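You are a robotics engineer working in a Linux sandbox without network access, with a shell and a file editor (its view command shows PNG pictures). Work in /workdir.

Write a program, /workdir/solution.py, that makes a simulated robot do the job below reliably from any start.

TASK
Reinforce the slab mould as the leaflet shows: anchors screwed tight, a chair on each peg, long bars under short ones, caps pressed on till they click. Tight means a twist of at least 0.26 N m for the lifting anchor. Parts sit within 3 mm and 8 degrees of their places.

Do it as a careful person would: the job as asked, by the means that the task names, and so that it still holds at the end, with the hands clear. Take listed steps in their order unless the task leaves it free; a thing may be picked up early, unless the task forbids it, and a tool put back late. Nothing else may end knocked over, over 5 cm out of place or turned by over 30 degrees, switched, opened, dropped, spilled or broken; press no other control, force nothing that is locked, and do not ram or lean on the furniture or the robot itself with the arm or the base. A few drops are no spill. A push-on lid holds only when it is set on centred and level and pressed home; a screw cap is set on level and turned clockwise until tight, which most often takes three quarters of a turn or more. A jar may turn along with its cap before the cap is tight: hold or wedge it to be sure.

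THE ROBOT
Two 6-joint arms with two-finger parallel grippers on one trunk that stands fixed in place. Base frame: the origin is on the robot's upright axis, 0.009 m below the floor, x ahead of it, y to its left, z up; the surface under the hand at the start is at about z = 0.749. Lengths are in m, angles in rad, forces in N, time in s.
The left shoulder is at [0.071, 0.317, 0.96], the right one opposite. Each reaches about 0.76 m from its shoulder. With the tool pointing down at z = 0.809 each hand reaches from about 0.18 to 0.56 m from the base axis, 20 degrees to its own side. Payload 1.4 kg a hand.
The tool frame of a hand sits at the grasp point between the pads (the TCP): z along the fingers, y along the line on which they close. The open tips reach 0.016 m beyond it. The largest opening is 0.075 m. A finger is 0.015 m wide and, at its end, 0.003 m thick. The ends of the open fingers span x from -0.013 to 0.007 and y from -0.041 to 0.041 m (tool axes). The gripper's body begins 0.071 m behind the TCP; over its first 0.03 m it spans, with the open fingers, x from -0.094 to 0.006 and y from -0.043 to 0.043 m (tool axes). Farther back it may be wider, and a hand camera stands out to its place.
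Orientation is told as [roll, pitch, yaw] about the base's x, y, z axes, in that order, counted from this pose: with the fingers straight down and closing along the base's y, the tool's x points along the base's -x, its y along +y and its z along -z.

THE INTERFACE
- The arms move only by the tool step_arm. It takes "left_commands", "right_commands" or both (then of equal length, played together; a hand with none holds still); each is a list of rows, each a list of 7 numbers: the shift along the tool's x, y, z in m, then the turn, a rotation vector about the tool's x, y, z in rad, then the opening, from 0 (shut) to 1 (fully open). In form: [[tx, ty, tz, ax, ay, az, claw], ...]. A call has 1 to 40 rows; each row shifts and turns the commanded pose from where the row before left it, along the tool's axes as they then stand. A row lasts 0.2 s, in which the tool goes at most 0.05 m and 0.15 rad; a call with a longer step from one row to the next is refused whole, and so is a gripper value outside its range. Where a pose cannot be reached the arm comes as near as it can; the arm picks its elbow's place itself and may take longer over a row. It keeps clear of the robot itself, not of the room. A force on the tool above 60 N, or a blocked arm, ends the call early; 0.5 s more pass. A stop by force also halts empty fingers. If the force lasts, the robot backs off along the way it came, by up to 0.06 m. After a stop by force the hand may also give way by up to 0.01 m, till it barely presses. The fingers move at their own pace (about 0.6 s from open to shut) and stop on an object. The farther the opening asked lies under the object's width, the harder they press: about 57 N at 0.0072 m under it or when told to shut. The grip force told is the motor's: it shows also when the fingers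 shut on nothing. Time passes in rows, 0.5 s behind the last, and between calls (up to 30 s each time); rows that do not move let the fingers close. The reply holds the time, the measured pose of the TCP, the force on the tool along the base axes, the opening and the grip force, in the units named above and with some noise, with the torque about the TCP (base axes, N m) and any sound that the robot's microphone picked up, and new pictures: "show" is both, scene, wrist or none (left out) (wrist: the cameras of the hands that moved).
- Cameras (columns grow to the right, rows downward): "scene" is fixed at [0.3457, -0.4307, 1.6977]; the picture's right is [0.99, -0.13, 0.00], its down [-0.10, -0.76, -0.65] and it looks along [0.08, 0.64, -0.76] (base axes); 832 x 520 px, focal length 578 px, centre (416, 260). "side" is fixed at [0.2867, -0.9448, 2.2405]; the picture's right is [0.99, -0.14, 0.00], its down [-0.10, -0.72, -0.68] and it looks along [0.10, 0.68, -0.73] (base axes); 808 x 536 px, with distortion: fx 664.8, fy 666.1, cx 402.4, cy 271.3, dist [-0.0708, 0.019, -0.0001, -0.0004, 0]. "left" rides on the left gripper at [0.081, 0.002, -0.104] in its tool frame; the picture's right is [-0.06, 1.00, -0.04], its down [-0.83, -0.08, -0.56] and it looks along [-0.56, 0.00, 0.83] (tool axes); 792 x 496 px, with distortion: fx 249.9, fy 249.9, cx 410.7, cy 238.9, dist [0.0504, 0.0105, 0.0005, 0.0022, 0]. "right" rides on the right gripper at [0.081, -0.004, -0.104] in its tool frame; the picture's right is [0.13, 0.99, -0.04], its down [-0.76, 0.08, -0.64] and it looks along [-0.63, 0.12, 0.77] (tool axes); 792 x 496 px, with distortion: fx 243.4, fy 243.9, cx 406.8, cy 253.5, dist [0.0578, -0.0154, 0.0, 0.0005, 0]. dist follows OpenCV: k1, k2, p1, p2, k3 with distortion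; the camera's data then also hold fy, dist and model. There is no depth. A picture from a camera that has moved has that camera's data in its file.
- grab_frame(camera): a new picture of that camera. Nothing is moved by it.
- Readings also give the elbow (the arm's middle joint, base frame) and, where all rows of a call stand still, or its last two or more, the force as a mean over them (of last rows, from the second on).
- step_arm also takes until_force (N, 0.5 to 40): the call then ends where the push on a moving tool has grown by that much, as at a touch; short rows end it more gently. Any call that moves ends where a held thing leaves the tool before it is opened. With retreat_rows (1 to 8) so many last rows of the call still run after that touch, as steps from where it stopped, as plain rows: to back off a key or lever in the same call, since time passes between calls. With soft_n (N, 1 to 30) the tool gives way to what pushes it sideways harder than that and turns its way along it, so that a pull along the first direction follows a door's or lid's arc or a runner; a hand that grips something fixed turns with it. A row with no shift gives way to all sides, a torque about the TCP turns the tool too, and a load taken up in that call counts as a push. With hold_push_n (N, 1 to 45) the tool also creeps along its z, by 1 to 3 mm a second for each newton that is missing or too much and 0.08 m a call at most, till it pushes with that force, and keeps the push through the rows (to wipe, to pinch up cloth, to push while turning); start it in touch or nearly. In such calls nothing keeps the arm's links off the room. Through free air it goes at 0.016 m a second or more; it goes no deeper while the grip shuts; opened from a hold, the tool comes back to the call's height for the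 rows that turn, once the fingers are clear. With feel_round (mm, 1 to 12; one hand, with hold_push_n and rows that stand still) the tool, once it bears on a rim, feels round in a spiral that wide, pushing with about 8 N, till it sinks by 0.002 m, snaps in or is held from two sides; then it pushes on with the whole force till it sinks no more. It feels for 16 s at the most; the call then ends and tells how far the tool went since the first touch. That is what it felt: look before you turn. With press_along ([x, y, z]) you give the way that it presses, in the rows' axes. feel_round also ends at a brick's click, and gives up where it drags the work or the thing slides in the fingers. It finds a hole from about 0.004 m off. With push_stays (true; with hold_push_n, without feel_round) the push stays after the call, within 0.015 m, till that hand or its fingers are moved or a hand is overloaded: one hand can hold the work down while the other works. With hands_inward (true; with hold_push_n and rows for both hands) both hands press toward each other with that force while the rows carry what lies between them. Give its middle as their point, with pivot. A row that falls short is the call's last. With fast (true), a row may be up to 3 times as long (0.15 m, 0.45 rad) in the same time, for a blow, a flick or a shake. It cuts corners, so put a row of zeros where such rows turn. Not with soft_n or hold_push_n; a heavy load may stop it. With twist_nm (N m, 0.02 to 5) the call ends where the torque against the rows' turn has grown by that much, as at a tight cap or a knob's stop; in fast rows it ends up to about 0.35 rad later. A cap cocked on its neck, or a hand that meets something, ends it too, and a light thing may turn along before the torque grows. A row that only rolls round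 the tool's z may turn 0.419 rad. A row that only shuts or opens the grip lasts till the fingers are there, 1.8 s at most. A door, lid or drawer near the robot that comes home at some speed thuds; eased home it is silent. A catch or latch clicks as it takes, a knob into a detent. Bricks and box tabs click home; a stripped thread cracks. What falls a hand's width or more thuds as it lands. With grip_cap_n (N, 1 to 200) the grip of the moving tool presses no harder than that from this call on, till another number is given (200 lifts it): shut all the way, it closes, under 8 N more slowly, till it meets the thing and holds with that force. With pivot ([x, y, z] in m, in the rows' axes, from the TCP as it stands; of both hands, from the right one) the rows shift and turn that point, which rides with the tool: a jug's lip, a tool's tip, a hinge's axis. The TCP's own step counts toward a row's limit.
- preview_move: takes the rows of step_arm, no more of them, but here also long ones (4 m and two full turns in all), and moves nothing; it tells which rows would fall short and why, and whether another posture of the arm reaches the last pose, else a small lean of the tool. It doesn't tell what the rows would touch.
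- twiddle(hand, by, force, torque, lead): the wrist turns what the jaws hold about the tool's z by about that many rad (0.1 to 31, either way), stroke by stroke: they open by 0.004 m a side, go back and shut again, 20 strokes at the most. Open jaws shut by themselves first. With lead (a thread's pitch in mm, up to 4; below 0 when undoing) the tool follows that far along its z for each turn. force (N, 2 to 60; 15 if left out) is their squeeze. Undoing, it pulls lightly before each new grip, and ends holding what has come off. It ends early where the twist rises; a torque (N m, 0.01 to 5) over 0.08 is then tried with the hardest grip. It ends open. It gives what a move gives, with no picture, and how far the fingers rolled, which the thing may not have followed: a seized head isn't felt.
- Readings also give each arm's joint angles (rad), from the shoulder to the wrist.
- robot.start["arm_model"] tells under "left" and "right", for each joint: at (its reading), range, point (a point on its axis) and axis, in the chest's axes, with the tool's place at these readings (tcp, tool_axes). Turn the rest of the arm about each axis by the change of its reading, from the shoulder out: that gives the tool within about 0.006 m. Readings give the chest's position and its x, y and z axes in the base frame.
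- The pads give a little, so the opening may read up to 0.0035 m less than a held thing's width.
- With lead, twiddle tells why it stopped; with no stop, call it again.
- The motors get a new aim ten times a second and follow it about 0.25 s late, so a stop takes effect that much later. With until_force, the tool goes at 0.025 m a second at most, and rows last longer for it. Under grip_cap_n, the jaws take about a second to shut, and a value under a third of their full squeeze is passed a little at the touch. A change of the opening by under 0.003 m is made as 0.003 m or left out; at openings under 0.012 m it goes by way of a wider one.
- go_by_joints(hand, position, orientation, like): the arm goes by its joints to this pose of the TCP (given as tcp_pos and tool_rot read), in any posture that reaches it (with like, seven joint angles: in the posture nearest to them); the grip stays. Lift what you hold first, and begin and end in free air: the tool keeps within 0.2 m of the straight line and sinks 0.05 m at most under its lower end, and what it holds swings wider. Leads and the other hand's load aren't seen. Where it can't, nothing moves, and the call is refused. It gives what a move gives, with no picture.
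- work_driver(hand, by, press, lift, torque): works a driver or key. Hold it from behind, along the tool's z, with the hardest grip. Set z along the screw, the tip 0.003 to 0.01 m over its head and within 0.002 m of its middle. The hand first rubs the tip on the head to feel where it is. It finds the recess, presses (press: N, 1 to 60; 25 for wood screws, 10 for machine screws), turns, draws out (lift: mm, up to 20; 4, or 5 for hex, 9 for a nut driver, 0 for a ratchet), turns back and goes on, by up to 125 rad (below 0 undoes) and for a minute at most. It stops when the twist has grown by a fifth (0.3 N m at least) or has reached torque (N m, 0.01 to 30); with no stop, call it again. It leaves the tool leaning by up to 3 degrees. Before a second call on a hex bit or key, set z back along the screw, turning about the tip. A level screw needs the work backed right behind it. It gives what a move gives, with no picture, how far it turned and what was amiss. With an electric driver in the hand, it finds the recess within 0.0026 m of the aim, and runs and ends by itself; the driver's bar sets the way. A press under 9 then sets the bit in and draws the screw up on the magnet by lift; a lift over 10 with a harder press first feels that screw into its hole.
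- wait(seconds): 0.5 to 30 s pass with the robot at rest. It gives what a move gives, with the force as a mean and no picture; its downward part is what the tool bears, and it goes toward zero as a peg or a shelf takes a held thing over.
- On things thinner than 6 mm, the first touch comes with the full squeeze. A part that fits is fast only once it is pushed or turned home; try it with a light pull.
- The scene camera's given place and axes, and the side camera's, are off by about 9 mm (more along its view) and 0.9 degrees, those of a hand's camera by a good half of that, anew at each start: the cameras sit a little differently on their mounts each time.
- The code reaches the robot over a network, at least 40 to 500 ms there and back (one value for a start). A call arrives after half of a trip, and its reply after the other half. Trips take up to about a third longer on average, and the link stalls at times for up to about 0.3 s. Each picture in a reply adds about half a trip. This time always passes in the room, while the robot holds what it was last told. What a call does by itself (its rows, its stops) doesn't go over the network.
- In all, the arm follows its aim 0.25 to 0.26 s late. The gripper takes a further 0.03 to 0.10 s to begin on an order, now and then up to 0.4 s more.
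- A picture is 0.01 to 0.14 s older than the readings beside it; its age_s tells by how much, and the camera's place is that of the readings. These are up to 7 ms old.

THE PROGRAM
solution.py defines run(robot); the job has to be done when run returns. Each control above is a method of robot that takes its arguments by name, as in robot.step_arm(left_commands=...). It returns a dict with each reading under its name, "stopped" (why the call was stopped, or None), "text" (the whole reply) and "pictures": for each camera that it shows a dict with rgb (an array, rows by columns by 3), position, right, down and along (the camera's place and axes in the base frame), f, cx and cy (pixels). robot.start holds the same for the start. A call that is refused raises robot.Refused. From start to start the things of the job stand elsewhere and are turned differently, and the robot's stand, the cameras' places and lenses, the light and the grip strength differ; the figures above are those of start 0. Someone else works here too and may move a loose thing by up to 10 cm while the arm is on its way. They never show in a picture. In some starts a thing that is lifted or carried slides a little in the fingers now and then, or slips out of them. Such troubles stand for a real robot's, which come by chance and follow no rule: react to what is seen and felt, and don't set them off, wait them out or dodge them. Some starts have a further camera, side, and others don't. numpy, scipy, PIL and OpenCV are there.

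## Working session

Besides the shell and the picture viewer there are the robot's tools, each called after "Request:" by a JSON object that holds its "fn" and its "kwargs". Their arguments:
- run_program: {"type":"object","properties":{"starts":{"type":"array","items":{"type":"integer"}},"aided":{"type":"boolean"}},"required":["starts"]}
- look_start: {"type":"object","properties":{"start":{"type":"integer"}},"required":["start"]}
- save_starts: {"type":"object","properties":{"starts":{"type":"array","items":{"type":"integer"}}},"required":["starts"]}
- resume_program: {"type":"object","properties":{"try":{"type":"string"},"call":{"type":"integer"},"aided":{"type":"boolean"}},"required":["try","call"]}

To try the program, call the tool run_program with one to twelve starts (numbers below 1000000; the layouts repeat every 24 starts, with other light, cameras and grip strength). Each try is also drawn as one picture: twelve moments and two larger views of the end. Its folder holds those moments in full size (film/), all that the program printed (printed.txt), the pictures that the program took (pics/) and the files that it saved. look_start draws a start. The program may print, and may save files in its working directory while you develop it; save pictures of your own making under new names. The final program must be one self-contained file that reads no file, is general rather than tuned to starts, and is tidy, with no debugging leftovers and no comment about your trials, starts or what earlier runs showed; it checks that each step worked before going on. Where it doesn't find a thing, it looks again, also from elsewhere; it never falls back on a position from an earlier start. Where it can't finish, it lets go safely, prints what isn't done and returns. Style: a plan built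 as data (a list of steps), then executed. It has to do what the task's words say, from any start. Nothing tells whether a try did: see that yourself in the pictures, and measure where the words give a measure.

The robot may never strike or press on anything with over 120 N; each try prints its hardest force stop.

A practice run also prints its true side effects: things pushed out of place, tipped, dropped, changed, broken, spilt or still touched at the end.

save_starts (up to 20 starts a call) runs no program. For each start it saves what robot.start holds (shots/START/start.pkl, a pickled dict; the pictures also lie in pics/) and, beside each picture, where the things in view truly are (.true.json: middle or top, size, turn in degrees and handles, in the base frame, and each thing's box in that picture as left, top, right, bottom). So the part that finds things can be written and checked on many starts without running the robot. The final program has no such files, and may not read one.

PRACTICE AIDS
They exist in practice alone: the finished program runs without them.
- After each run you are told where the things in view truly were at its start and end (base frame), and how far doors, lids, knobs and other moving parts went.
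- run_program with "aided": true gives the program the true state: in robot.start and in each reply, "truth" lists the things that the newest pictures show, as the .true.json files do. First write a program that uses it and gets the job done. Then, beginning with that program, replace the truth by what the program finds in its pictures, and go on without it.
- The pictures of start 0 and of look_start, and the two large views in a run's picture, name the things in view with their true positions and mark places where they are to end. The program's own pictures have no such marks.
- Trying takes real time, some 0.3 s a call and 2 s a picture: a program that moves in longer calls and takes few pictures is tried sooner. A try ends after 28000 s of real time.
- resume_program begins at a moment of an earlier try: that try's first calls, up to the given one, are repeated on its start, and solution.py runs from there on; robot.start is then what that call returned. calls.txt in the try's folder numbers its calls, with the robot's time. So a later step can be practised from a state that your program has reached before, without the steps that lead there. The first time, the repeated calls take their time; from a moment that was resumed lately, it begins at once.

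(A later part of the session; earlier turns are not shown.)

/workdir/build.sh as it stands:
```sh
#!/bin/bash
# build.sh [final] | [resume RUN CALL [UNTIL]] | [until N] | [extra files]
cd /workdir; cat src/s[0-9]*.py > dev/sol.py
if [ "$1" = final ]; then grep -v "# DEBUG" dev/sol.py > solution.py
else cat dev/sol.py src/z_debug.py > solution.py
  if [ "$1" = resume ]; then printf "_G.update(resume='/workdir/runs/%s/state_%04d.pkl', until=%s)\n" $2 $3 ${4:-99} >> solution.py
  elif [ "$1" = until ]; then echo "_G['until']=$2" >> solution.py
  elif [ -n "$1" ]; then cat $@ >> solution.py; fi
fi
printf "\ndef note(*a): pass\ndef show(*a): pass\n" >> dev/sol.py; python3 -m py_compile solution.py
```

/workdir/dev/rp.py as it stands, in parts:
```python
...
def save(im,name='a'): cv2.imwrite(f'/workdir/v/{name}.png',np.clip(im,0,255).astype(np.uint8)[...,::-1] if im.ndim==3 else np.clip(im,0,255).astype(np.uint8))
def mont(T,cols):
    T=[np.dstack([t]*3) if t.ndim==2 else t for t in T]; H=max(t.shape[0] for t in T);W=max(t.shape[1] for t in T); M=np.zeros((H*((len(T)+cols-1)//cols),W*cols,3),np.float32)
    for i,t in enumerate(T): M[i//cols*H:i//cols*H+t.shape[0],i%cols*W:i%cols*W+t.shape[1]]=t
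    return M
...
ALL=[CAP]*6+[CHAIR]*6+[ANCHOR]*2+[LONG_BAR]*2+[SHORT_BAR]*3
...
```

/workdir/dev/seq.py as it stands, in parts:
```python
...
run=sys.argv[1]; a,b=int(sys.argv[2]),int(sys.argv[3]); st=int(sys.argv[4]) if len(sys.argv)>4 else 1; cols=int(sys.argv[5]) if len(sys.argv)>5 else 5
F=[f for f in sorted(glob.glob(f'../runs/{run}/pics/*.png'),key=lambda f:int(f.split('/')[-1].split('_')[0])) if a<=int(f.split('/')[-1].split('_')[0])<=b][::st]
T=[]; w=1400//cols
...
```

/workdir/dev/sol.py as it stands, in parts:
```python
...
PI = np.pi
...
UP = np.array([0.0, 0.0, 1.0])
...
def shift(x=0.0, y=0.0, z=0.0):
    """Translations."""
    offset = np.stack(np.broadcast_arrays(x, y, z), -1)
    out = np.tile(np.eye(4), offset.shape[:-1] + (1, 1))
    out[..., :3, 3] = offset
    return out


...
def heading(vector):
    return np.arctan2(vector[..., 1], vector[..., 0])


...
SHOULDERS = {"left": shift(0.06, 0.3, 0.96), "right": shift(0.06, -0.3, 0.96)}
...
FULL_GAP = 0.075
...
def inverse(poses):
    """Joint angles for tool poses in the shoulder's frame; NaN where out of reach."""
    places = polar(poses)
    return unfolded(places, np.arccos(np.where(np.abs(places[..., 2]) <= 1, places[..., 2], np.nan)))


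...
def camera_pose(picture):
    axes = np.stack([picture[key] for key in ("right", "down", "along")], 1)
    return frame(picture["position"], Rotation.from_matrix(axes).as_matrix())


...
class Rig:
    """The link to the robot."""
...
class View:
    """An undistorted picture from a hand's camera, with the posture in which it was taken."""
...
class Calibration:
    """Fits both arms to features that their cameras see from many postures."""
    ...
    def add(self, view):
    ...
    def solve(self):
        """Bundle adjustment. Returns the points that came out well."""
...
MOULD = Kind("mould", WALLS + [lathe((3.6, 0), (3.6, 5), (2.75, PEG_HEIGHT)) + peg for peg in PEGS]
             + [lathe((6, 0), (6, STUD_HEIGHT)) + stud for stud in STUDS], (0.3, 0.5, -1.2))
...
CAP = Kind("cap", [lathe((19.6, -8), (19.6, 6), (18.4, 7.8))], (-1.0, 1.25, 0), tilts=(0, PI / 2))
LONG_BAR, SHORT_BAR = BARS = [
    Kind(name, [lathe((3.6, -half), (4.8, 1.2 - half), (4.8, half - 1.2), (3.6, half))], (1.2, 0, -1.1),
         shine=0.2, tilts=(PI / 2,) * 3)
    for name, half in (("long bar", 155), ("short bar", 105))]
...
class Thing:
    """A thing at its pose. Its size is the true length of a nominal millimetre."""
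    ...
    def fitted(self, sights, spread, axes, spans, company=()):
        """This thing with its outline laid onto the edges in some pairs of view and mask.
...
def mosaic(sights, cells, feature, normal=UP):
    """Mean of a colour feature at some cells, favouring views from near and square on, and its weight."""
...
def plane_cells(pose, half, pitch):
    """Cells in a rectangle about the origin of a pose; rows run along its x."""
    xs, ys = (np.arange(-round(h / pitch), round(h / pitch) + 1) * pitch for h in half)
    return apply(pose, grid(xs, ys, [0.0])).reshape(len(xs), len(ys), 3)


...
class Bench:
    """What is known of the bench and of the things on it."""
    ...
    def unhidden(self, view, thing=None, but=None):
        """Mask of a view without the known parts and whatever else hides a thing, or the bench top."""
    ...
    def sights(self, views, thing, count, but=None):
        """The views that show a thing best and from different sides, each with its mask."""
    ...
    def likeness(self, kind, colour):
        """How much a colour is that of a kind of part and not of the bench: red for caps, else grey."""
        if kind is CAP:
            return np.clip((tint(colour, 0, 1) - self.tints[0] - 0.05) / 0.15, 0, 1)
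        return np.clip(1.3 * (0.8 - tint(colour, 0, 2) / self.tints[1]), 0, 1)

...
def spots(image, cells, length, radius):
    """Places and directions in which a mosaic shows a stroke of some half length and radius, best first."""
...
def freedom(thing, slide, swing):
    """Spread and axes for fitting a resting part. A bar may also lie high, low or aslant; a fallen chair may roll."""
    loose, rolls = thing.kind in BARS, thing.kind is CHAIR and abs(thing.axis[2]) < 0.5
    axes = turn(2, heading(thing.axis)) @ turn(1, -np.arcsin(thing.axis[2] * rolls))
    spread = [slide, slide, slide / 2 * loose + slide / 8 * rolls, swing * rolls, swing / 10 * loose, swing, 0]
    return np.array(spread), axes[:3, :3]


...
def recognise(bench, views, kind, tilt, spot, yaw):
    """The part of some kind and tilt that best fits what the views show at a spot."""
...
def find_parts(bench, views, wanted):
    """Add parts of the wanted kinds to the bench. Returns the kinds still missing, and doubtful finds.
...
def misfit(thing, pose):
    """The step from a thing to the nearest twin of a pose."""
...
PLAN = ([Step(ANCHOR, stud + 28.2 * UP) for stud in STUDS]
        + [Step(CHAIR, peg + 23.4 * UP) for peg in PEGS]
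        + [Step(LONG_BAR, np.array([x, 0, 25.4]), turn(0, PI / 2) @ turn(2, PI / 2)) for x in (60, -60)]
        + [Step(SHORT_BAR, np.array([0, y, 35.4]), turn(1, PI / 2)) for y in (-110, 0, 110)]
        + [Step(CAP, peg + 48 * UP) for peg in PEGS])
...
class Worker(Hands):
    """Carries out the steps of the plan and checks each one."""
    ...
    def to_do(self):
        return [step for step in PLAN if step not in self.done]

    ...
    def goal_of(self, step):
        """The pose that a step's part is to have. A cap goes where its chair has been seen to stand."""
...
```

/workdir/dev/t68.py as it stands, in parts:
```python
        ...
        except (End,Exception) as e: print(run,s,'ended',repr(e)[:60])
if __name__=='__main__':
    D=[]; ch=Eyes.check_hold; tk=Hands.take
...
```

View /workdir/v/a.png

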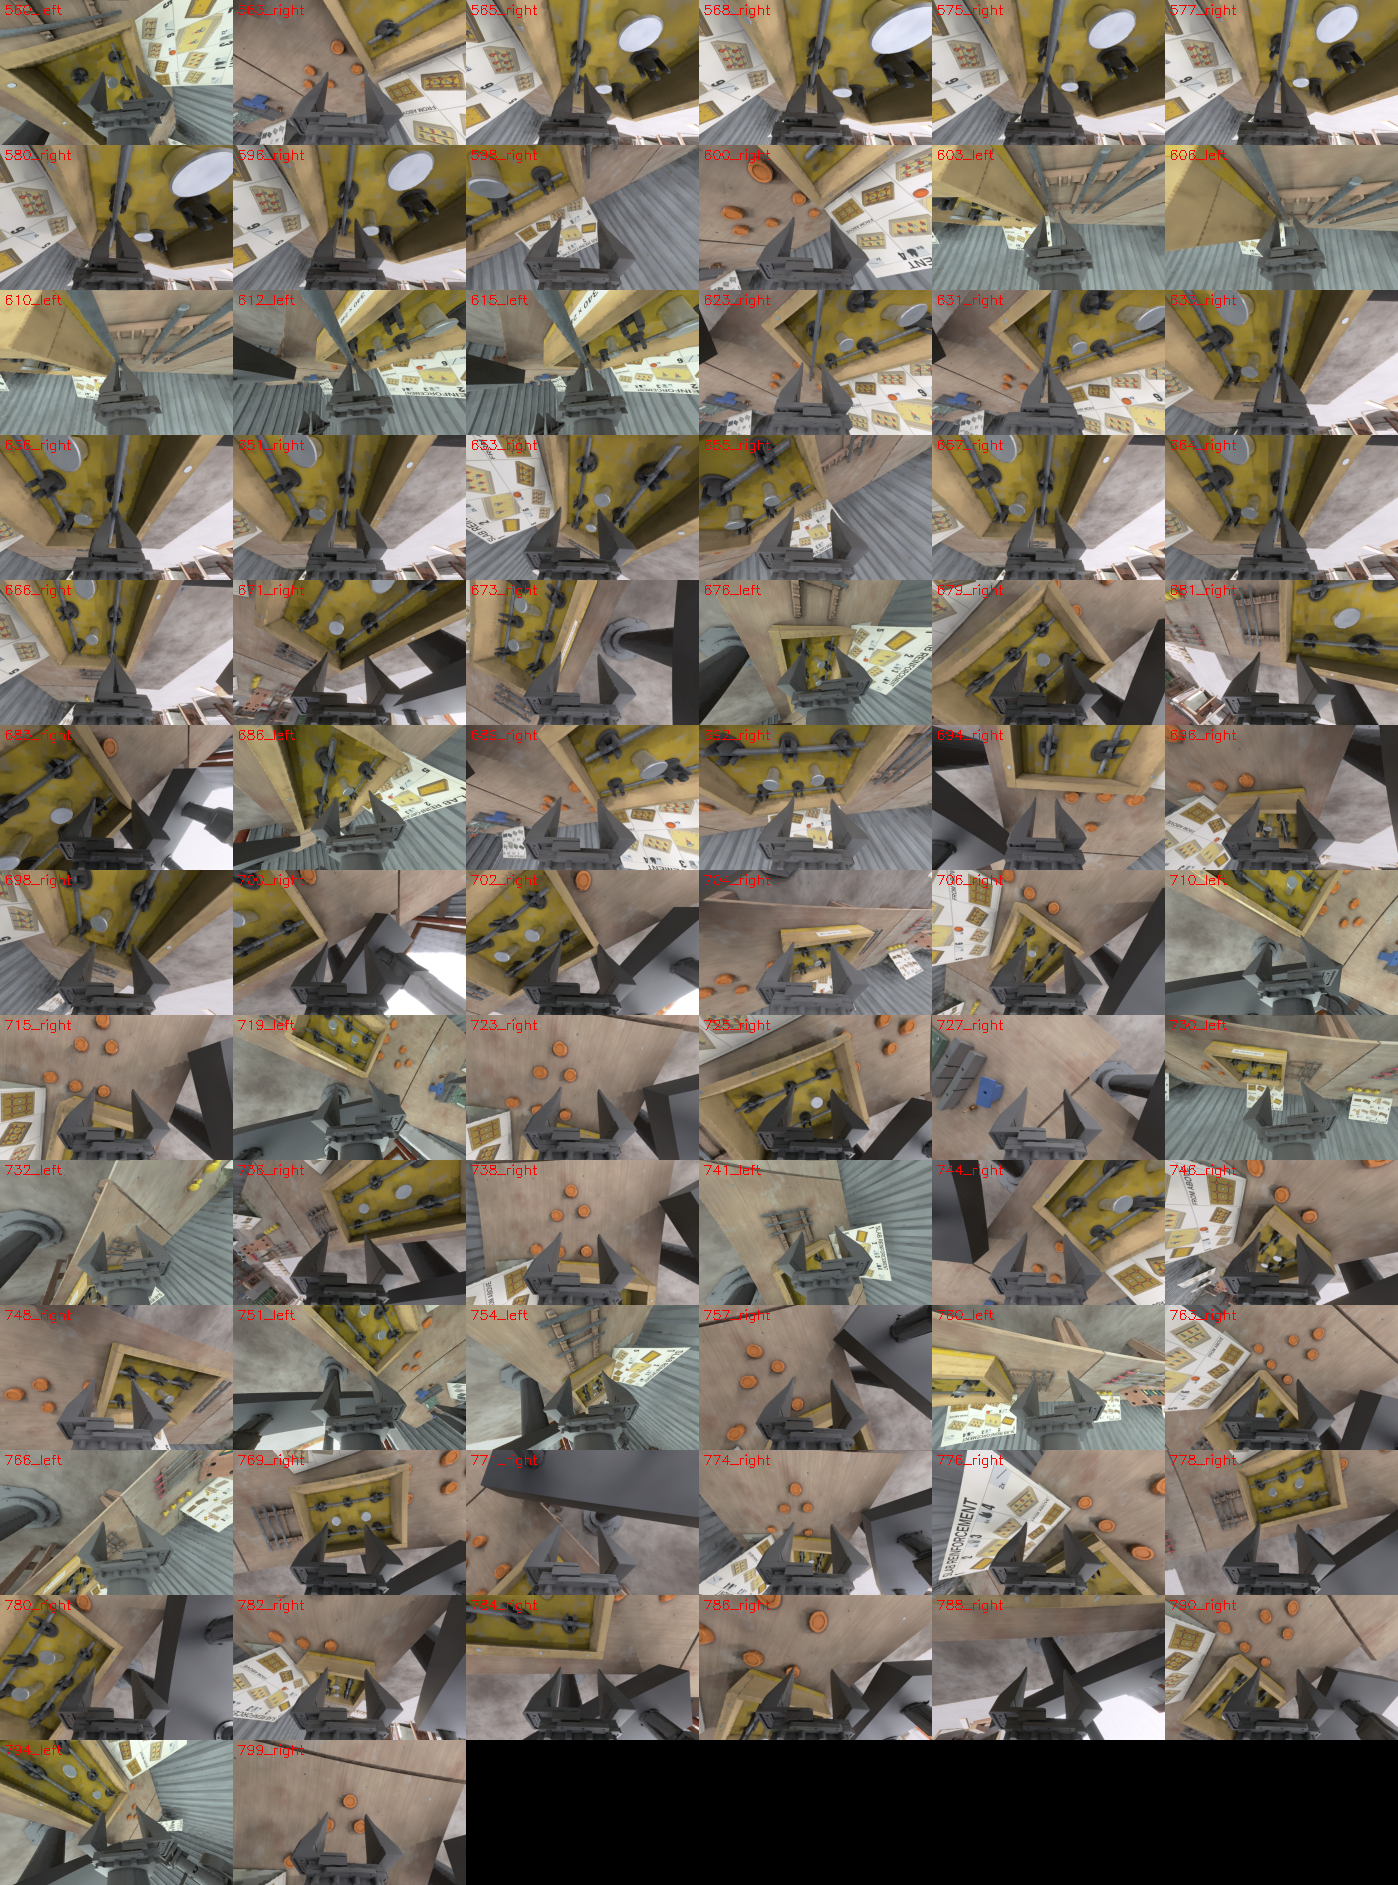

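```bash
cd /workdir && cat runs/050_start414/pics/562_left.json; echo; cat src/s4_calibration.py | sed -n 1,206p; cat dev/st.py; ls runs/050_start414/pics/*.png | sed 's/.*\///; s/.png//' | sort -n | head -70 | tr '\n' ' '
```

```text
{"position": [0.4935, 0.0999, 0.9968], "right": [-0.9807, 0.1949, 0.0181], "down": [0.1571, 0.7286, 0.6667], "along": [0.1167, 0.6566, -0.7451], "f": 317.5, "cx": 391.5, "cy": 246.9, "fy": 317.5, "dist": [0.0486, -0.031, -0.0018, -0.0001, 0], "model": "radial", "age_s": 0.027}
# ---------------------------------------------------------------------------- calibration

SURVEY = np.array([(0.0, 0.0, 1.7, 1.44, 0.0, 0.0), (0.75, 0.5, 1.1, 1.35, 0.0, 0.3),
                   (0.7, 0.95, 0.45, 1.45, 0.0, -0.6), (0.5, 0.8, 0.7, 1.3, 0.25, -1.6),
                   (0.9, 0.05, 1.7, 1.35, -0.2, 1.5), (0.1, 0.5, 1.1, 1.35, 0.0, 1.7),
                   (-0.1, 0.35, 1.6, 1.4, 0.1, -1.0), (-0.75, 0.5, 1.1, 1.35, 0.0, -0.3),
                   (-0.7, 0.95, 0.45, 1.45, 0.0, 0.6), (-0.5, 0.8, 0.7, 1.3, -0.25, 1.6),
                   (-0.9, 0.05, 1.7, 1.35, 0.2, -1.5)])
WORKING_AREA = inverse(shift([0.35, 0.22, 0.42, 0.3, 0.3], [0, 0, 0, -0.2, 0.2], -0.08) @ turn(1, PI))
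READING_SPREAD = np.array([1, 3, 3, 4, 4]) * 1e-3
OFFSET_SPREAD = np.array([10, 12, 12, 50, 50, 60]) * 1e-3
SKEW_SPREAD = np.array([12, 6, 5, 15, 25, 20]) * 1e-3
MOUNT_SPREAD = np.array([5, 5, 5, 15, 15, 15]) * 1e-3
SAG_SPREAD = np.array([1, 5, 15, 30, 50, 1]) * 1e-3
SLACK_SPREAD = np.array([0.4, 0.4, 0.4, 1.2, 1.2, 1.2]) * 1e-3


def finger_edges(gap):
    """Curves along the fingers that the camera sees against the background, with their sides."""
    z = np.arange(14.0, -57, -1)
    thick = np.interp(-z, [-15, -10, -5, 0, 5, 10, 20, 30, 40, 50, 57],
                      [2.62, 3.51, 4.31, 5.08, 5.93, 6.52, 10.05, 14.08, 17.96, 21.77, 23.53])
    outer = np.c_[np.interp(-z, [-16, 60], [6.7, 8.6]), thick, z]
    z = np.arange(13.0, -20, -1)
    back = np.interp(-z, [-14, -8, 0, 10, 20], [-7.4, -13.0, -19.5, -25.7, -32.3])
    inner = np.c_[back, np.full_like(z, 0.13), z]
    tip = grid([6.5], np.linspace(0.5, 1.5, 4), [16])
    return [(curve, side * sense) for line, sense in ((outer, 1), (inner, -1), (tip, 1))
            for curve, side in zip(both_fingers(line * MM, gap), (-1, 1))]


def fit_mount(arm, views):
    """Place the camera on the hand by the open fingers' outline, and balance its colours by their grey.

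    Returns the camera's pose in the tool's frame, and how firmly that is known.
    """
    lens, curves = views[0], finger_edges(FULL_GAP)
    points = np.vstack([curve for curve, _ in curves])
    faces = np.vstack(both_fingers(grid([8], np.arange(8, 16), np.arange(-68, -52)) * MM, FULL_GAP))
    step = np.zeros(6)
    for span in (30, 25, 20, 14, 10, 7, 5, 4, 3, 3, 3):
        mount = nudged(arm.mount, step)
        grey = np.mean([np.median(sample(view.rgb, lens.project(faces, mount)), 0) + 1.0 for view in views], 0)
        arm.balance = (grey.mean() / grey).astype(np.float32)
        warmth = np.sort([view.rgb @ (arm.balance * np.float32([1, 0, -1])) for view in views], 0)
        warmth = warmth[len(views) // 3:].mean(0)
        normals = np.vstack([side * unit(np.gradient(lens.project(curve, mount), axis=0))[:, ::-1] * [1, -1]
                             for curve, side in curves])
        offsets, pixels = across(lens.project(points, mount), normals, span)
        profiles = sample(warmth, pixels)
        miss, rise = edge_offsets(profiles, offsets, lambda r: r * (np.roll(profiles, 8, 1) < 14))
        slope = slopes(lambda x: (lens.project(points, nudged(arm.mount, x)) * normals).sum(1), step)
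        weights = (rise > 8) / (1 + (4 * miss / span) ** 2) / (0.5 + span / 10) ** 2
        weight = slope.T @ (slope * weights[:, None]) + np.diag(MOUNT_SPREAD ** -2)
        step = step + np.linalg.solve(weight, slope.T @ (weights * miss) - step / MOUNT_SPREAD ** 2)
    return nudged(arm.mount, step), inv(inv(weight) + np.diag((0.3 * SLACK_SPREAD) ** 2))


def cross_matrix(vectors):
    return np.cross(np.eye(3), vectors[..., None, :])


class Calibration:
    """Fits both arms to features that their cameras see from many postures."""

    def __init__(self, arms, views):
        self.arms, self.views, self.links = arms, [], {}
        self.mounts = [fit_mount(arm, [view for view in views if view.arm is arm]) for arm in arms]
        self.errors = np.zeros(48)
        self.assume(self.errors)
        for view in views:
            view.place(view.slack)
            view.arm.lens = view
            self.add(view)

    def root(self, feature):
        while self.links.setdefault(feature, feature) != feature:
            feature = self.links[feature]
        return feature

    def add(self, view):
        for number, other in enumerate(self.views):
            if norm(view.eye - other.eye) > 0.6:
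                continue
            pairs, rays = [], []
            for sort, ((a, a_codes), (b, b_codes)) in enumerate(zip(view.features, other.features)):
                likeness, rows = a_codes @ b_codes.T, np.arange(len(a))
                match = likeness.argmax(1)
                best = likeness[rows, match]
                mutual = best >= likeness.max(0)[match]
                likeness[rows, match] = 0
                for k in rows[mutual & (1 - best < 0.58 * (1 - likeness.max(1)))]:
                    pairs.append(((len(self.views), sort, k), (number, sort, match[k])))
                    rays.append((a[k, :2] / a[k, 2], b[match[k], :2] / b[match[k], 2]))
            if len(pairs) < 18:
                continue
            a, b = np.swapaxes(rays, 0, 1).copy()
            agreed = cv2.findEssentialMat(a, b, np.eye(3), cv2.RANSAC, 0.999, 0.004)[1]
            if agreed is not None and agreed.sum() >= 12:
                for first, second in itertools.compress(pairs, agreed.ravel()):
                    self.links[self.root(first)] = self.root(second)
        self.views.append(view)

    def sightings(self):
        """Rough points, and for each sighting of one: the view, the point and the camera's ray."""
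        tracks, points, seen = {}, [], []
        for feature in list(self.links):
            tracks.setdefault(self.root(feature), []).append(feature)
        for track in tracks.values():
            numbers = [feature[0] for feature in track]
            if len(track) < 3 or len(set(numbers)) < len(track):
                continue
            rays = np.array([self.views[n].features[sort][0][k] for n, sort, k in track])
            poses = np.array([self.views[n].pose for n in numbers])
            world = np.einsum("nij,nj->ni", poses[:, :3, :3], rays)
            flat = np.eye(3) - world[:, :, None] * world[:, None]
            point = np.linalg.solve(flat.sum(0) + 1e-9 * np.eye(3), np.einsum("nij,nj->i", flat, poses[:, :3, 3]))
            towards = point - poses[:, :3, 3]
            if (unit(towards) * world).sum(1).min() > 0.98 and 0.07 < norm(towards, axis=1).min() < 1.6:
                seen += [(n, len(points), ray) for n, ray in zip(numbers, rays)]
                points.append(point)
        if len(points) < 40:
            raise Trouble("the cameras show too little to find the bench by")
        return (np.array(points), *map(np.array, zip(*seen)))

    def assume(self, errors):
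        """Give the arms some offsets, skew, mount and sag.

        Returns how far their readings are then off in the working area, where that is known to be little.
        """
        misses = []
        for arm, (mount, _), (offsets, skew, step, sag) in zip(self.arms, self.mounts, errors.reshape(2, 4, 6)):
            arm.offsets, arm.skew, arm.mount, arm.sag = offsets, nudged(np.eye(4), skew), nudged(mount, step), SAG + sag
            misses.append((forward(arm.bent(WORKING_AREA)) - forward(WORKING_AREA))[:, :3, 3].T / READING_SPREAD)
        return np.ravel(misses)

    def camera_steps(self, errors):
        """How far each camera would have to move if the arms had some errors."""
        self.assume(errors)
        joints = np.array([view.joints for view in self.views])
        cameras = {arm: arm.pose_at(joints) @ arm.mount for arm in self.arms}
        return difference(np.array([view.pose for view in self.views]),
                          np.array([cameras[view.arm][n] for n, view in enumerate(self.views)])).ravel()

    def prior(self):
        """How firmly each unknown is held to zero. A view that is far off is held less firmly."""
        blocks = []
        for _, weight in self.mounts:
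            blocks += [np.diag(np.r_[OFFSET_SPREAD, SKEW_SPREAD] ** -2), weight, np.diag(SAG_SPREAD ** -2)]
        for view in self.views:
            blocks.append(np.diag(SLACK_SPREAD ** -2) * min(1, 6 / (1 + norm(view.slack / SLACK_SPREAD) ** 2)))
        return block_diag(*blocks)

    def solve(self):
        """Bundle adjustment. Returns the points that came out well."""
        points, cameras, owners, rays = self.sightings()
        count = len(self.views)
        for tolerance in np.maximum(0.08 * 0.7 ** np.arange(22), 0.002):
            poses = np.array([view.pose for view in self.views])[cameras]
            towards = points[owners] - poses[:, :3, 3]
            expected, seen = unit(towards), np.einsum("nij,nj->ni", poses[:, :3, :3], rays)
            miss = expected - seen
            weights = (500 / np.sqrt(1 + (miss ** 2).sum(1) / tolerance ** 2))[:, None, None]
            by_point = weights * (np.eye(3) - expected[:, :, None] * expected[:, None])
            by_point /= norm(towards, axis=1)[:, None, None]
            rows = np.concatenate([-by_point, weights * cross_matrix(seen), by_point, -weights * miss[..., None]], 2)
            products = np.swapaxes(rows, 1, 2) @ rows
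            of_camera, of_point = np.zeros((count, 6, 10)), np.zeros((len(points), 3, 10))
            np.add.at(of_camera, cameras, products[:, :6])
            np.add.at(of_point, owners, products[:, 6:9])
            coupling = np.zeros((len(points), 3, count, 6))
            coupling[owners, :, cameras] = products[:, 6:9, :6]
            spread = inv(of_point[..., 6:9] + 100 * np.eye(3))
            follow = (spread @ coupling.reshape(len(points), 3, -1)).reshape(-1, 6 * count)
            reduced = -coupling.reshape(-1, 6 * count).T @ follow
            reduced.reshape(count, 6, count, 6)[range(count), :, range(count)] += of_camera[..., :6]
            pull = of_camera[..., 9].ravel() - follow.T @ of_point[..., 9].ravel()
            slope, prior = np.hstack([slopes(self.camera_steps, self.errors), np.eye(6 * count)]), self.prior()
            by_errors = np.pad(slopes(self.assume, self.errors), ((0, 0), (0, 6 * count)))
            state = np.concatenate([self.errors] + [view.slack for view in self.views])
            step = np.linalg.solve(slope.T @ reduced @ slope + by_errors.T @ by_errors + prior,
                                   slope.T @ pull - by_errors.T @ self.assume(self.errors) - prior @ state)
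            points = points + (spread @ of_point[..., 9:])[..., 0] - (follow @ (slope @ step)).reshape(-1, 3)
            self.errors = self.errors + step[:48]
            self.assume(self.errors)
            for view, own in zip(self.views, step[48:].reshape(-1, 6)):
                view.place(view.slack + own)
        self.stats = (len(points), np.median(norm(miss, axis=1)), np.bincount(cameras[norm(miss, axis=1) < 0.004], minlength=count))  # DEBUG
        agreed = np.bincount(owners, norm(miss, axis=1) < 0.004) >= 3
        return self.level(points[agreed & (np.trace(spread, axis1=1, axis2=2) < 0.004 ** 2)])

    def level(self, points):
        """Turn the whole frame so that the bench top is level."""
        low = points[(np.abs(points[:, 2] - 0.75) < 0.05) & (norm(points[:, :2] - [0.45, 0], axis=1) < 0.8)]
        plane = fit_plane(low, 0.002, lambda normals: np.abs(normals[:, 2]) > 0.995)
        if plane is None:
            raise Trouble("the bench top was not found")
        centre = np.mean([arm.pose_at(WORKING_AREA[0])[:3, 3] for arm in self.arms], 0)
        change = nudged(shift(*centre), np.r_[0, 0, 0, np.cross(plane[1], UP)]) @ shift(*-centre)
        for arm in self.arms:
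            arm.base = change @ arm.base
        for view in self.views:
            view.place(view.slack)
        return apply(change, points)


from rp import *
class _U(pickle.Unpickler):
    def persistent_load(s,i): return None if i=='_spy' else getattr(sol,i)
def states(run): return sorted(int(f[-8:-4]) for f in glob.glob(f'/workdir/runs/{run}/state_*.pkl'))
def state(run,call): return _U(open(f'/workdir/runs/{run}/state_%04d.pkl'%call,'rb')).load()
def views_of(run,a=0,b=9999):
    """(call, worker at step start, worker at step end, view)"""
    S=states(run); w=nx=None
    for i,(n,k,r) in enumerate(log(run)):
        if i>b: return
        if w and isinstance(r,dict):
            w.rig.read(r)
            for arm in w.rig.arms:
                if i>=a and arm.name in r['pictures']: arm.drift=np.eye(4); yield i,w,nx,View(arm,dec(r)['pictures'][arm.name])
        if i in S and (S[-1]==i or S[S.index(i)+1]>=a): w=state(run,i); nx=state(run,S[S.index(i)+1]) if i!=S[-1] else None
000_left 000_right 000_scene 000_side 003_left 003_right 004_left 004_right 006_left 006_right 007_left 007_right 009_left 009_right 011_left 011_right 012_left 012_right 014_left 014_right 015_left 015_right 017_left 017_right 018_left 018_right 024_left 027_left 030_left 033_left 038_right 041_right 044_right 046_right 051_left 054_left 058_right 061_right 065_left 069_right 073_left 075_left 080_right 089_right 092_right 096_right 105_left 116_right 119_right 121_right 125_left 132_left 134_left 138_left 197_left 199_left 201_left 205_right 208_right 213_right 215_right 219_right 227_right 234_right 239_right 241_right 243_right 245_right 253_right 255_right 
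```

```bash
cd /workdir && ./build.sh && cd dev && cat > fromp.py <<'E'
# rebuild a rough calibration from a run's pics folder
from rp import *
import json
def pic(run,name):
    d=json.load(open(f'../runs/{run}/pics/{name}.json')); d['rgb']=cv2.imread(f'../runs/{run}/pics/{name}.png')[...,::-1]; return d
def names(run,a,b):
    N=[f.split('/')[-1][:-4] for f in glob.glob(f'../runs/{run}/pics/*.png')]
    return sorted([n for n in N if a<=int(n.split('_')[0])<=b and n.split('_')[1] in SHOULDERS],key=lambda n:(int(n.split('_')[0]),n))
def view(run,rig,name,gap=FULL_GAP):
    p=pic(run,name); arm=[a for a in rig.arms if a.name==name.split('_')[1]][0]
    arm.links=inverse(inv(SHOULDERS[arm.name])@camera_pose(p)@inv(arm.bracket)); arm.gap=gap; arm.drift=np.eye(4)
    return View(arm,p)
def build(run,start,last):
    class R: pass
    R.start=pickle.load(open(f'../shots/{start}/start.pkl','rb')); rig=Rig(R); rig.robot=None
    V=[view(run,rig,n) for n in names(run,1,19)]; c=Calibration(rig.arms,V); c.solve()
    for n in names(run,20,last): c.add(view(run,rig,n))
    pts=c.solve(); b=Bench(c.views,pts); print(find_parts(b,c.views,ALL)[0])
    for a in rig.arms: a.lens.__dict__.pop('features',None)
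    pickle.dump((rig,b,[(p.kind.name,p.pose) for p in b.parts]),open(f'../cal/p{start}.pkl','wb'))
def load(start):
    rig,b,parts=pickle.load(open(f'../cal/p{start}.pkl','rb')); K={k.name:k for k in ALL}; b.mould=replace(b.mould,kind=MOULD); b.parts=[Thing(K[k],p,b.size) for k,p in parts]; return rig,b
if __name__=='__main__': build(sys.argv[1],int(sys.argv[2]),int(sys.argv[3]))
E
ls ../runs/050_start412/pics/*.png | sed 's/.*\///; s/.png//' | sort -n | head -50 | tr '\n' ' '; ls ../shots | tr '\n' ' '
```

```text
000_left 000_right 000_scene 000_side 003_left 003_right 004_left 004_right 006_left 006_right 007_left 007_right 009_left 009_right 011_left 011_right 012_left 012_right 014_left 014_right 015_left 015_right 017_left 017_right 018_left 018_right 024_left 027_left 030_left 033_left 038_right 041_right 044_right 047_right 051_left 054_left 058_right 061_right 063_right 067_left 071_right 075_left 080_right 087_right 090_right 093_right 101_right 109_right 111_right 114_right 0 1 10 100018 11 12 13 14 15 16 17 18 19 2 20 21 22 23 24 25 28 3 4 42 48 5 6 66 7 8 9 
```

Request:
{"fn": "save_starts", "kwargs": {"starts": [412,414]}}

```text
shots/412: start.pkl, pics/000_scene.true.json, pics/000_right.true.json, pics/000_left.true.json, pics/000_side.true.json
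shots/414: start.pkl, pics/000_scene.true.json, pics/000_right.true.json, pics/000_left.true.json, pics/000_side.true.json
```

```bash
cd /workdir/dev && (python3 fromp.py 050_start412 412 75 & python3 fromp.py 050_start414 414 75; wait) && cat > t90.py <<'E'
from fromp import *
def setup(start):
    rig,b=load(start); w=Worker(rig,b); run=f'050_start{start}'
    b.parts=[p for p in b.parts if p.kind in (CAP,SHORT_BAR)]
    for s in PLAN[:8+(start==412)]:
        p=Thing(s.kind,w.goal_of(s),b.size); b.parts.append(p); b.fixed.append(p); w.done[s]=p
    return w,run
if __name__=='__main__':
  T=[]
  for start,a,z in ((414,566,606),(412,671,704)):
    w,run=setup(start); b=w.bench; V=[view(run,w.rig,n) for n in names(run,a,z)]
    step=w.to_do[0]; goal=w.goal_of(step); kind=LONG_BAR
    for n in (3,6,len(V)):
        views=V[:n]
        plane = plane_cells(b.mould.pose @ shift(0.08), (0.35, 0.6), 0.003)
        for lv in (0,18):
            cells=plane+lv*b.size*UP
            image, weight = mosaic([(view, b.unhidden(view)) for view in views], cells + 0.014 * UP, lambda colour: b.likeness(kind, colour))
            im=np.float32(image * np.minimum(weight / 0.1, 1))
            if lv: T.append(cv2.resize(im[30:150,130:270]*255,None,fx=3,fy=3))
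            print(start,n,lv,[(round(float(s),2),np.round(p-goal[:3,3],3)) for s,p,y in itertools.islice(spots(im,cells,149*b.size,6*b.size),3)])
        g=Thing(kind,goal,b.size); r=recognise(b,views,kind,PI/2,goal[:3,3]-0.007*UP,heading(goal[:3,2])); S=b.sights(views,g,6); f=g.fitted(S,*freedom(g,.005,.15),(5,3,2,2)); print('  at goal',r.match,r.seen,f.match,f.seen,len(S),misfit(f,goal)*1e3)
  save(mont(T,3))
E
python3 t90.py
```

```text
[]
[]
414 3 0 [(0.35, array([ 0.001,  0.003, -0.025])), (0.25, array([-0.214, -0.265, -0.025])), (0.22, array([-0.052, -0.297, -0.025]))]
414 3 18 [(0.37, array([-0.002,  0.003, -0.007])), (0.25, array([-0.174, -0.244, -0.007])), (0.21, array([-0.048, -0.252, -0.007]))]
  at goal 0.848420098327343 533 0.8451595432483533 540 3 [ 0.9441 -0.9536  0.3758 -3.4608  0.293  -0.2535]
414 6 0 [(0.34, array([ 0.121,  0.246, -0.025])), (0.33, array([-0.041,  0.25 , -0.025])), (0.31, array([ 0.001,  0.003, -0.025]))]
414 6 18 [(0.37, array([-0.002,  0.003, -0.007])), (0.31, array([-0.002,  0.256, -0.007])), (0.2, array([ 0.008,  0.162, -0.007]))]
  at goal 0.7984228465025198 732 0.7949833805275842 750 5 [ 0.9856 -0.395  -0.1458 -4.6717  0.3955 -0.4099]
414 14 0 [(0.75, array([-0.044,  0.257, -0.025])), (0.37, array([-0.202,  0.27 , -0.025])), (0.33, array([ 0.004,  0.006, -0.025]))]
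414 14 18 [(0.65, array([-0.059,  0.261, -0.007])), (0.36, array([-0.002,  0.003, -0.007])), (0.3, array([ 0.1  ,  0.247, -0.007]))]
  at goal 0.7625411560973119 1012 0.7398654570656262 1025 6 [ 0.9601 -1.0557  0.367  -0.2112  0.0179 -0.7405]
412 3 0 [(0.26, array([-0.095,  0.153, -0.027])), (0.21, array([ 0.005,  0.299, -0.027])), (0.21, array([-0.192,  0.012, -0.027]))]
412 3 18 [(0.28, array([ 0.008,  0.013, -0.008])), (0.24, array([-0.179,  0.032, -0.008])), (0.21, array([ 0.015,  0.297, -0.008]))]
  at goal 0.8495788049806777 414 0.8578387491917676 417 2 [-0.4386  0.6182  0.775   0.7458 -0.476  11.648 ]
412 6 0 [(0.28, array([-0.007,  0.001, -0.027])), (0.22, array([-0.322, -0.264, -0.027])), (0.22, array([-0.095,  0.153, -0.027]))]
412 6 18 [(0.38, array([ 0.001, -0.004, -0.008])), (0.23, array([-0.294, -0.136, -0.008])), (0.2, array([-0.179,  0.032, -0.008]))]
  at goal 0.6732982373324631 655 0.6628008614104417 654 4 [ 0.5356  1.2083  0.1369 -3.5892  2.2907  7.1548]
412 15 0 [(0.28, array([-0.002, -0.002, -0.027])), (0.23, array([-0.325, -0.152, -0.027])), (0.2, array([ 0.036,  0.33 , -0.027]))]
412 15 18 [(0.39, array([-0.   ,  0.   , -0.008])), (0.21, array([-0.095, -0.142, -0.008])), (0.19, array([ 0.123,  0.427, -0.008]))]
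  at goal 0.5886488006781292 1077 0.5904378832925147 1077 6 [ 0.0739  0.6048  1.0821  2.126  -1.3568  5.7458]
```

View /workdir/v/a.png

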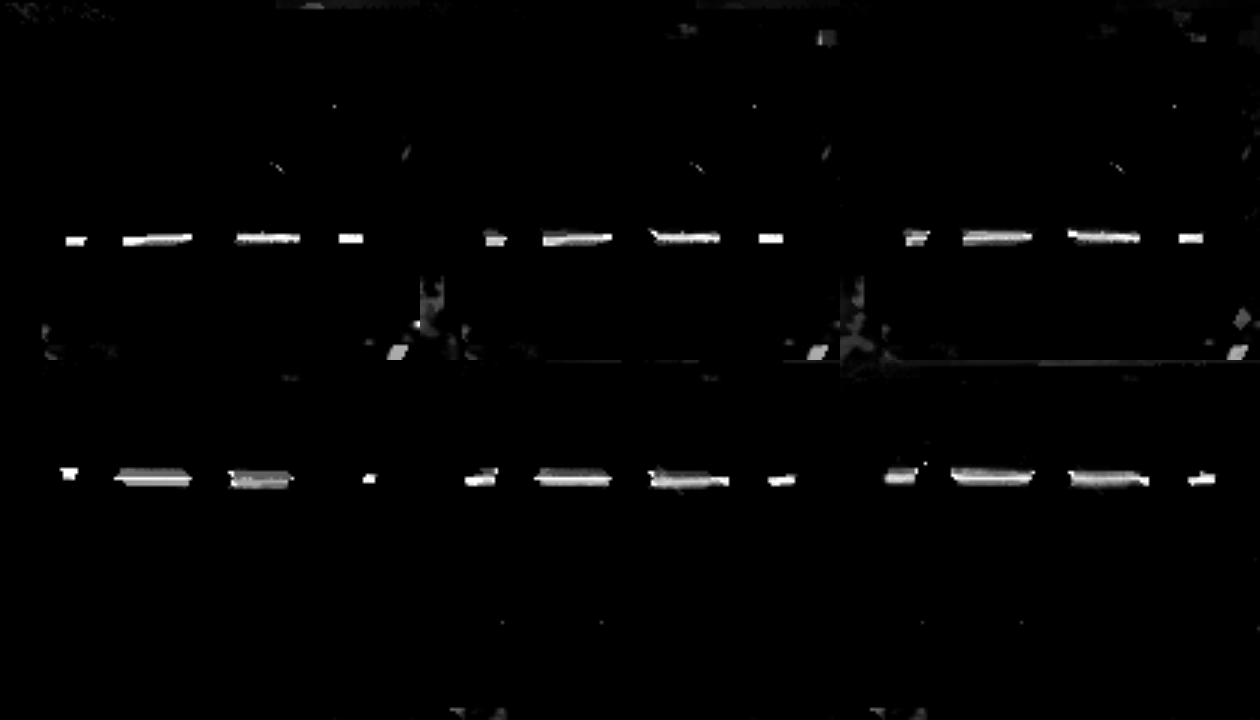

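```bash
cd /workdir/dev && cat > t91.py <<'E'
from fromp import *
T=[]
for run,N in (('050_start414',['533_left','560_left','562_left']),('050_start412',['633_right','664_right','666_right'])):
    for n in N:
        im=pic(run,n)['rgb'][130:400,300:500]; im=(255*(im/255.)**.55).astype(np.uint8); im=cv2.resize(im,None,fx=2.2,fy=2.2,interpolation=cv2.INTER_CUBIC); cv2.putText(im,n,(4,14),0,.5,(255,0,0)); T.append(im)
save(mont(T,3))
E
python3 t91.py; sed -n 525,545p ../runs/050_start414/calls.txt | tr '\n' ';'; cd ..; grep -c "TROUBLE.*\(lost\|gone\|astray\)" runs/04[0-4]*/notes.txt | tr '\n' ' '; grep -n "class Lost" -A8 src/s1*
```

```text
525 1501.3 s step_arm;526 1509.7 s step_arm;527 1510.9 s go_by_joints;528 1515.8 s step_arm;529 1525.0 s step_arm;530 1526.2 s go_by_joints;531 1529.8 s step_arm;532 1537.7 s step_arm;533 1538.9 s go_by_joints;534 1544.3 s step_arm;535 1548.5 s go_by_joints;536 1552.5 s step_arm;537 1564.9 s step_arm;538 1566.1 s go_by_joints;539 1571.7 s step_arm;540 1580.0 s step_arm;541 1581.4 s go_by_joints;542 1587.7 s step_arm;543 1593.5 s go_by_joints;544 1599.3 s step_arm;545 1607.7 s step_arm;runs/040_start360/notes.txt:0 runs/040_start361/notes.txt:0 runs/040_start364/notes.txt:0 runs/040_start365/notes.txt:0 runs/040_start368/notes.txt:0 runs/040_start371/notes.txt:0 runs/040_start378/notes.txt:0 runs/041_start371/notes.txt:0 runs/042_start393/notes.txt:0 runs/042_start394/notes.txt:0 runs/042_start395/notes.txt:0 runs/042_start396/notes.txt:0 runs/042_start397/notes.txt:0 runs/042_start398/notes.txt:0 runs/042_start399/notes.txt:0 runs/042_start400/notes.txt:0 runs/044_start314/notes.txt:0 runs/044_start357/notes.txt:0 runs/044_start397/notes.txt:0 runs/044_start401/notes.txt:0 runs/044_start402/notes.txt:0 runs/044_start403/notes.txt:0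 runs/044_start404/notes.txt:0 26:class Lost(Trouble):
27-    """A part is not where it was thought to be."""
28-
29-    def __init__(self, part):
30-        super().__init__(f"the {part.kind.name} is not where it was")
31-        self.part = part
32-
33-
34-# A fit or a choice that is left with nothing to go by counts as a mishap too.
```

View /workdir/v/a.png

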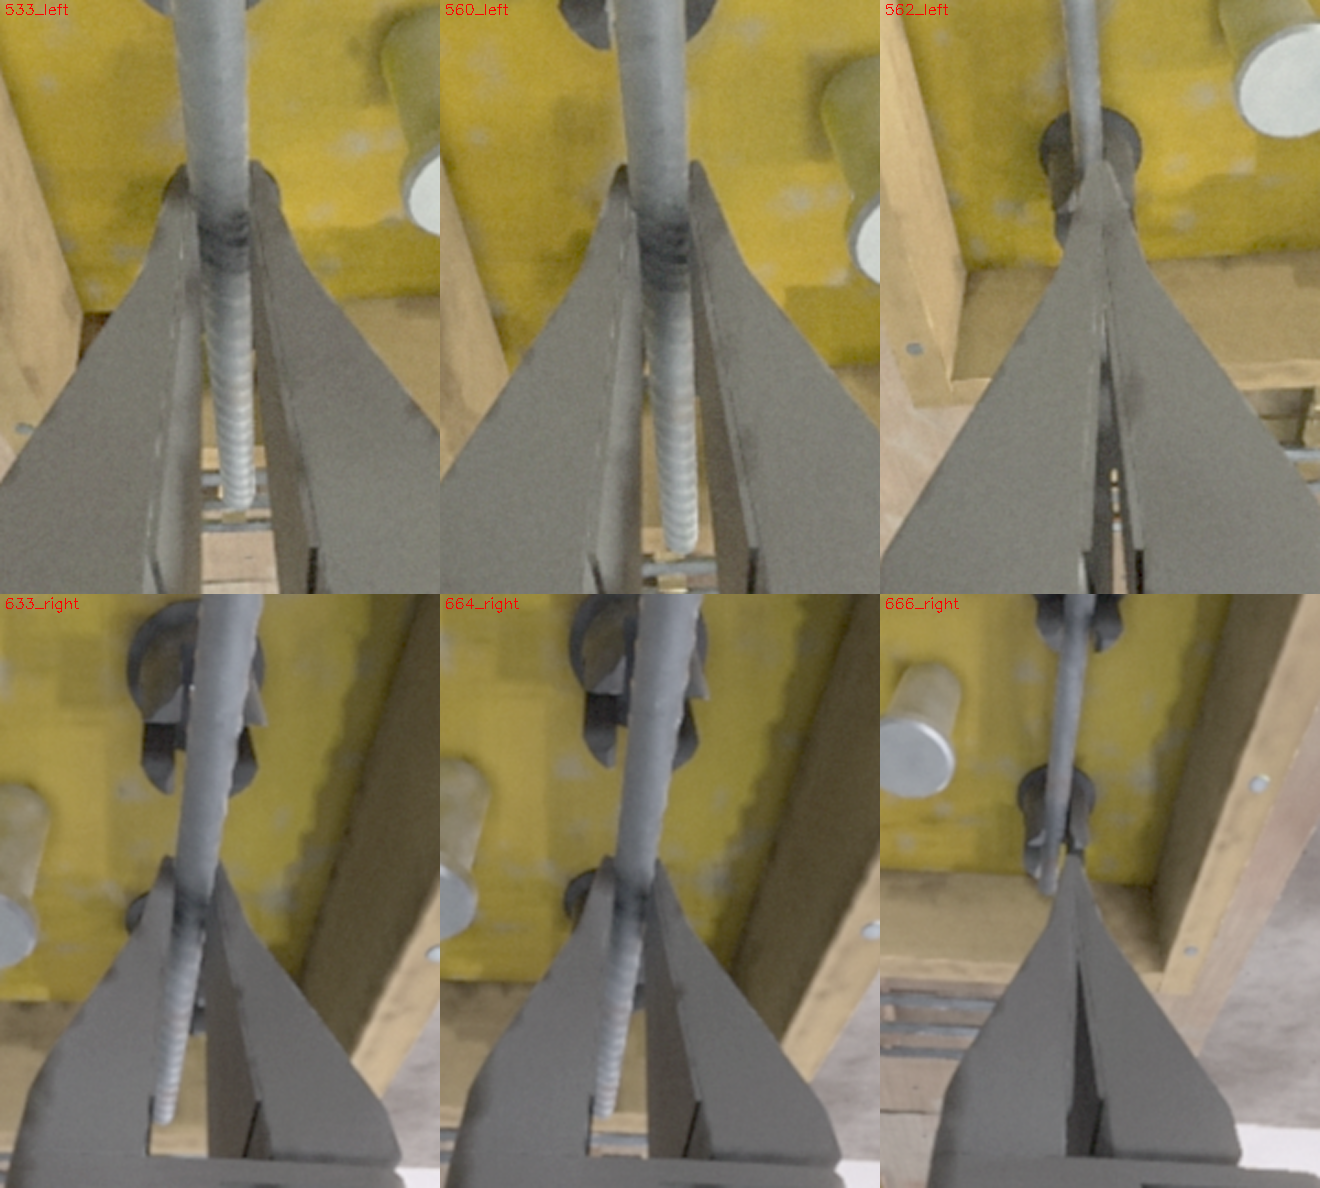

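```bash
cd /workdir; grep -H "not where it was" runs/0[34]*/notes.txt | sed 's/runs\///; s/\/notes.txt//; s/TROUBLE the//; s/is not where it was//' | tr '\n' ';' | cut -c1-3000; echo; grep -h "TEXT" runs/04[024]*/notes.txt | cut -d' ' -f2- | sed 's/[-0-9.]\+/N/g' | cut -c1-150 | sort | uniq -c | sort -rn | head -12
```

```text
036_start312:740  cap ;036_start313:213  anchor ;036_start313:358  chair ;036_start314:163  cap ;036_start316:160  anchor ;036_start316:454  long bar ;036_start317:177  anchor ;036_start318:420  chair ;036_start321:565  cap ;037_start324:336  chair  ;037_start326:87  anchor  ;037_start326:859  cap  ;037_start329:578  cap  ;037_start330:117  anchor  ;037_start330:1252  chair  ;038_start332:550  chair  ;039_start338:418  chair  ;039_start338:695  short bar  ;039_start339:100  anchor  ;039_start343:345  chair  ;039_start354:234  anchor  ;039_start354:290  anchor  ;039_start354:501  chair  ;039_start354:596  chair  ;039_start354:1290  chair  ;039_start357:295  anchor  ;039_start357:333  anchor  ;040_start360:320  chair  ;040_start361:341  chair  ;040_start364:490  long bar  ;040_start365:614  cap  ;040_start368:85  anchor  ;040_start371:333  chair  ;040_start371:573  long bar  ;040_start371:821  long bar  ;040_start371:916  chair  ;040_start371:958  chair  ;040_start371:1127  long bar  ;040_start378:415  chair  ;040_start378:450  chair  ;040_start378:774  chair  ;040_start378:798  chair  ;040_start378:821  chair  ;040_start378:865  chair  ;040_start378:886  chair  ;040_start378:987  chair  ;040_start378:1047  chair  ;040_start378:1068  chair  ;040_start378:1088  chair  ;040_start378:1154  chair  ;040_start378:1221  chair  ;040_start378:1243  chair  ;040_start378:1267  chair  ;040_start378:1289  chair  ;040_start378:1309  chair  ;040_start378:1327  chair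  ;040_start378:1346  chair  ;040_start378:1363  chair  ;042_start393:68  anchor  ;042_start394:319  chair  ;042_start396:737  cap  ;042_start397:130  anchor  ;042_start398:189  anchor  ;042_start398:606  short bar  ;042_start398:681  cap  ;042_start400:205  anchor  ;044_start314:777  cap  ;044_start357:197  anchor  ;044_start357:626  short bar  ;044_start402:649  short bar  ;044_start402:668  short bar  ;044_start402:695  short bar  ;044_start402:714  short bar  ;044_start402:735  short bar  ;044_start402:814  short bar  ;044_start403:377  chair  ;044_start404:106  anchor  ;044_start404:509  chair  ;044_start404:534  chair  ;044_start404:660  long bar  ;044_start404:708  chair  ;044_start404:757  chair  ;045_start402:658  short bar  ;045_start402:683  short bar  ;046_start402:669  short bar  ;

    473 TEXT step_arm stops so far: N, the hardest at N N
    126 TEXT step_arm heard: snap
    108 TEXT go_by_joints stops so far: N, the hardest at N N
     31 TEXT step_arm stopped in row N (left hand): the torque grew by the amount asked; the commanded pose is now the measured one
     14 TEXT step_arm stopped in row N (right hand): the torque grew by the amount asked; the commanded pose is now the measured one
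      9 TEXT step_arm stopped in row N (left hand): the held thing left the tool; the commanded pose is now the measured one
      4 TEXT step_arm stopped in row N (right hand): the held thing left the tool; the commanded pose is now the measured one
      2 TEXT step_arm heard: thud
      1 TEXT step_arm stopped in row N (right hand): the force on the tool passed its limit at N N (the readings are from after the stop); the commanded pose 
      1 TEXT step_arm stopped in row N (left hand): the force on the tool passed its limit at N N (the readings are from after the stop); the commanded pose i
      1 TEXT step_arm right hand out of reach, approached as far as the arm can: row N (row N: the arm would meet the robot's body; short by N m and N rad)
```

```bash
cd /workdir && for f in $(grep -l "held thing left" runs/0[34]*/notes.txt); do grep -B60 "held thing left" $f | awk -v f=${f:5:12} '/ STEP /{st=$4" "$5} / (LEG|ODD|ASIDE|SHOVE|PUSH) /{l=$2} / take /{t=$1} /held thing left/{print f, $1, "after take:", $1-t, "row", $7, l}'; done | tr '\n' ';'; echo; grep -h "SITS.*bar" runs/044*/notes.txt | head -40 | cut -c1-70 | awk '{printf "%s %s %s %s; ", $3,$5,$6,$7}'
```

```text
036_start316 158 after take: 1 row 6 LEG;037_start326 85 after take: 1 row 7 LEG;039_start338 693 after take: 3 row 5 LEG;039_start354 232 after take: 3 row 36 LEG;039_start354 288 after take: 1 row 7 LEG;039_start354 499 after take: 3 row 6 LEG;039_start354 594 after take: 1 row 7 LEG;039_start357 293 after take: 1 row 7 LEG;039_start357 331 after take: 1 row 6 LEG;040_start361 339 after take: 6 row 1 LEG;040_start364 488 after take: 3 row 13 LEG;042_start393 66 after take: 3 row 28 LEG;042_start398 187 after take: 1 row 7 ODD;042_start398 604 after take: 1 row 7 LEG;044_start357 195 after take: 3 row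 20 LEG;044_start357 624 after take: 1 row 7 LEG;044_start402 647 after take: 3 row 10 LEG;044_start402 666 after take: 3 row 4 LEG;044_start402 693 after take: 8 row 10 LEG;044_start402 712 after take: 3 row 10 LEG;044_start402 733 after take: 3 row 12 LEG;044_start404 104 after take: 3 row 32 LEG;045_start402 656 after take: 9 row 10 LEG;045_start402 681 after take: 9 row 4 LEG;046_start402 670 after take: 26 row the LEG;
long [0.1 -0.2 -1.6; long [0.3 -0.8 -0.3; long [-0.8 -1.3 -0.3; short [-0.1 0.8 -1.0; short [-0.4 0.3 -1.0; short [-0.8 -0.5 -1.9; long [-1.1 -0.229 -1.1; long [-0.0 1.2 -2.1; short [1.8 0.4 -0.5; short [-0.7 0.5 -0.8; short [-1.1 -0.1 -1.2; long [0.6 0.6 -1.8; long [-1.5 0.6 -0.1; short [-0.3 0.4 -0.5; short [0.3 -0.1 -0.9; short [-0.6 0.0 -0.6; long [0.7 -1.1 -1.1; long [0.077 0.666 1.4; short [-1.7 0.0 -1.0; short [0.7 0.1 -0.1; short [0.2 0.0 -0.9; long [0.6 0.1 -0.1; long [-0.8 1.3 -1.2; long [-0.9 1.7 0.2; long [1.1 0.1 -1.0; short [0.7 0.1 -0.8; short [0.4 -0.8 -2.0; short [0.3 -0.3 -1.0; long [-0.2 -1.6 -1.5; long [-0.1 1.6 -1.2; short [0.2 0.3 -0.9; short [0.3 -0.2 -0.5; short [-1.0 -0.0 -1.4; long [-0.102 0.015 -1.0; long [0.8 1.4 -2.0; short [-0.3 -0.5 -0.5; short [1.2 -0.6 -0.9; short [-0.8 -0.6 -0.2; 
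```

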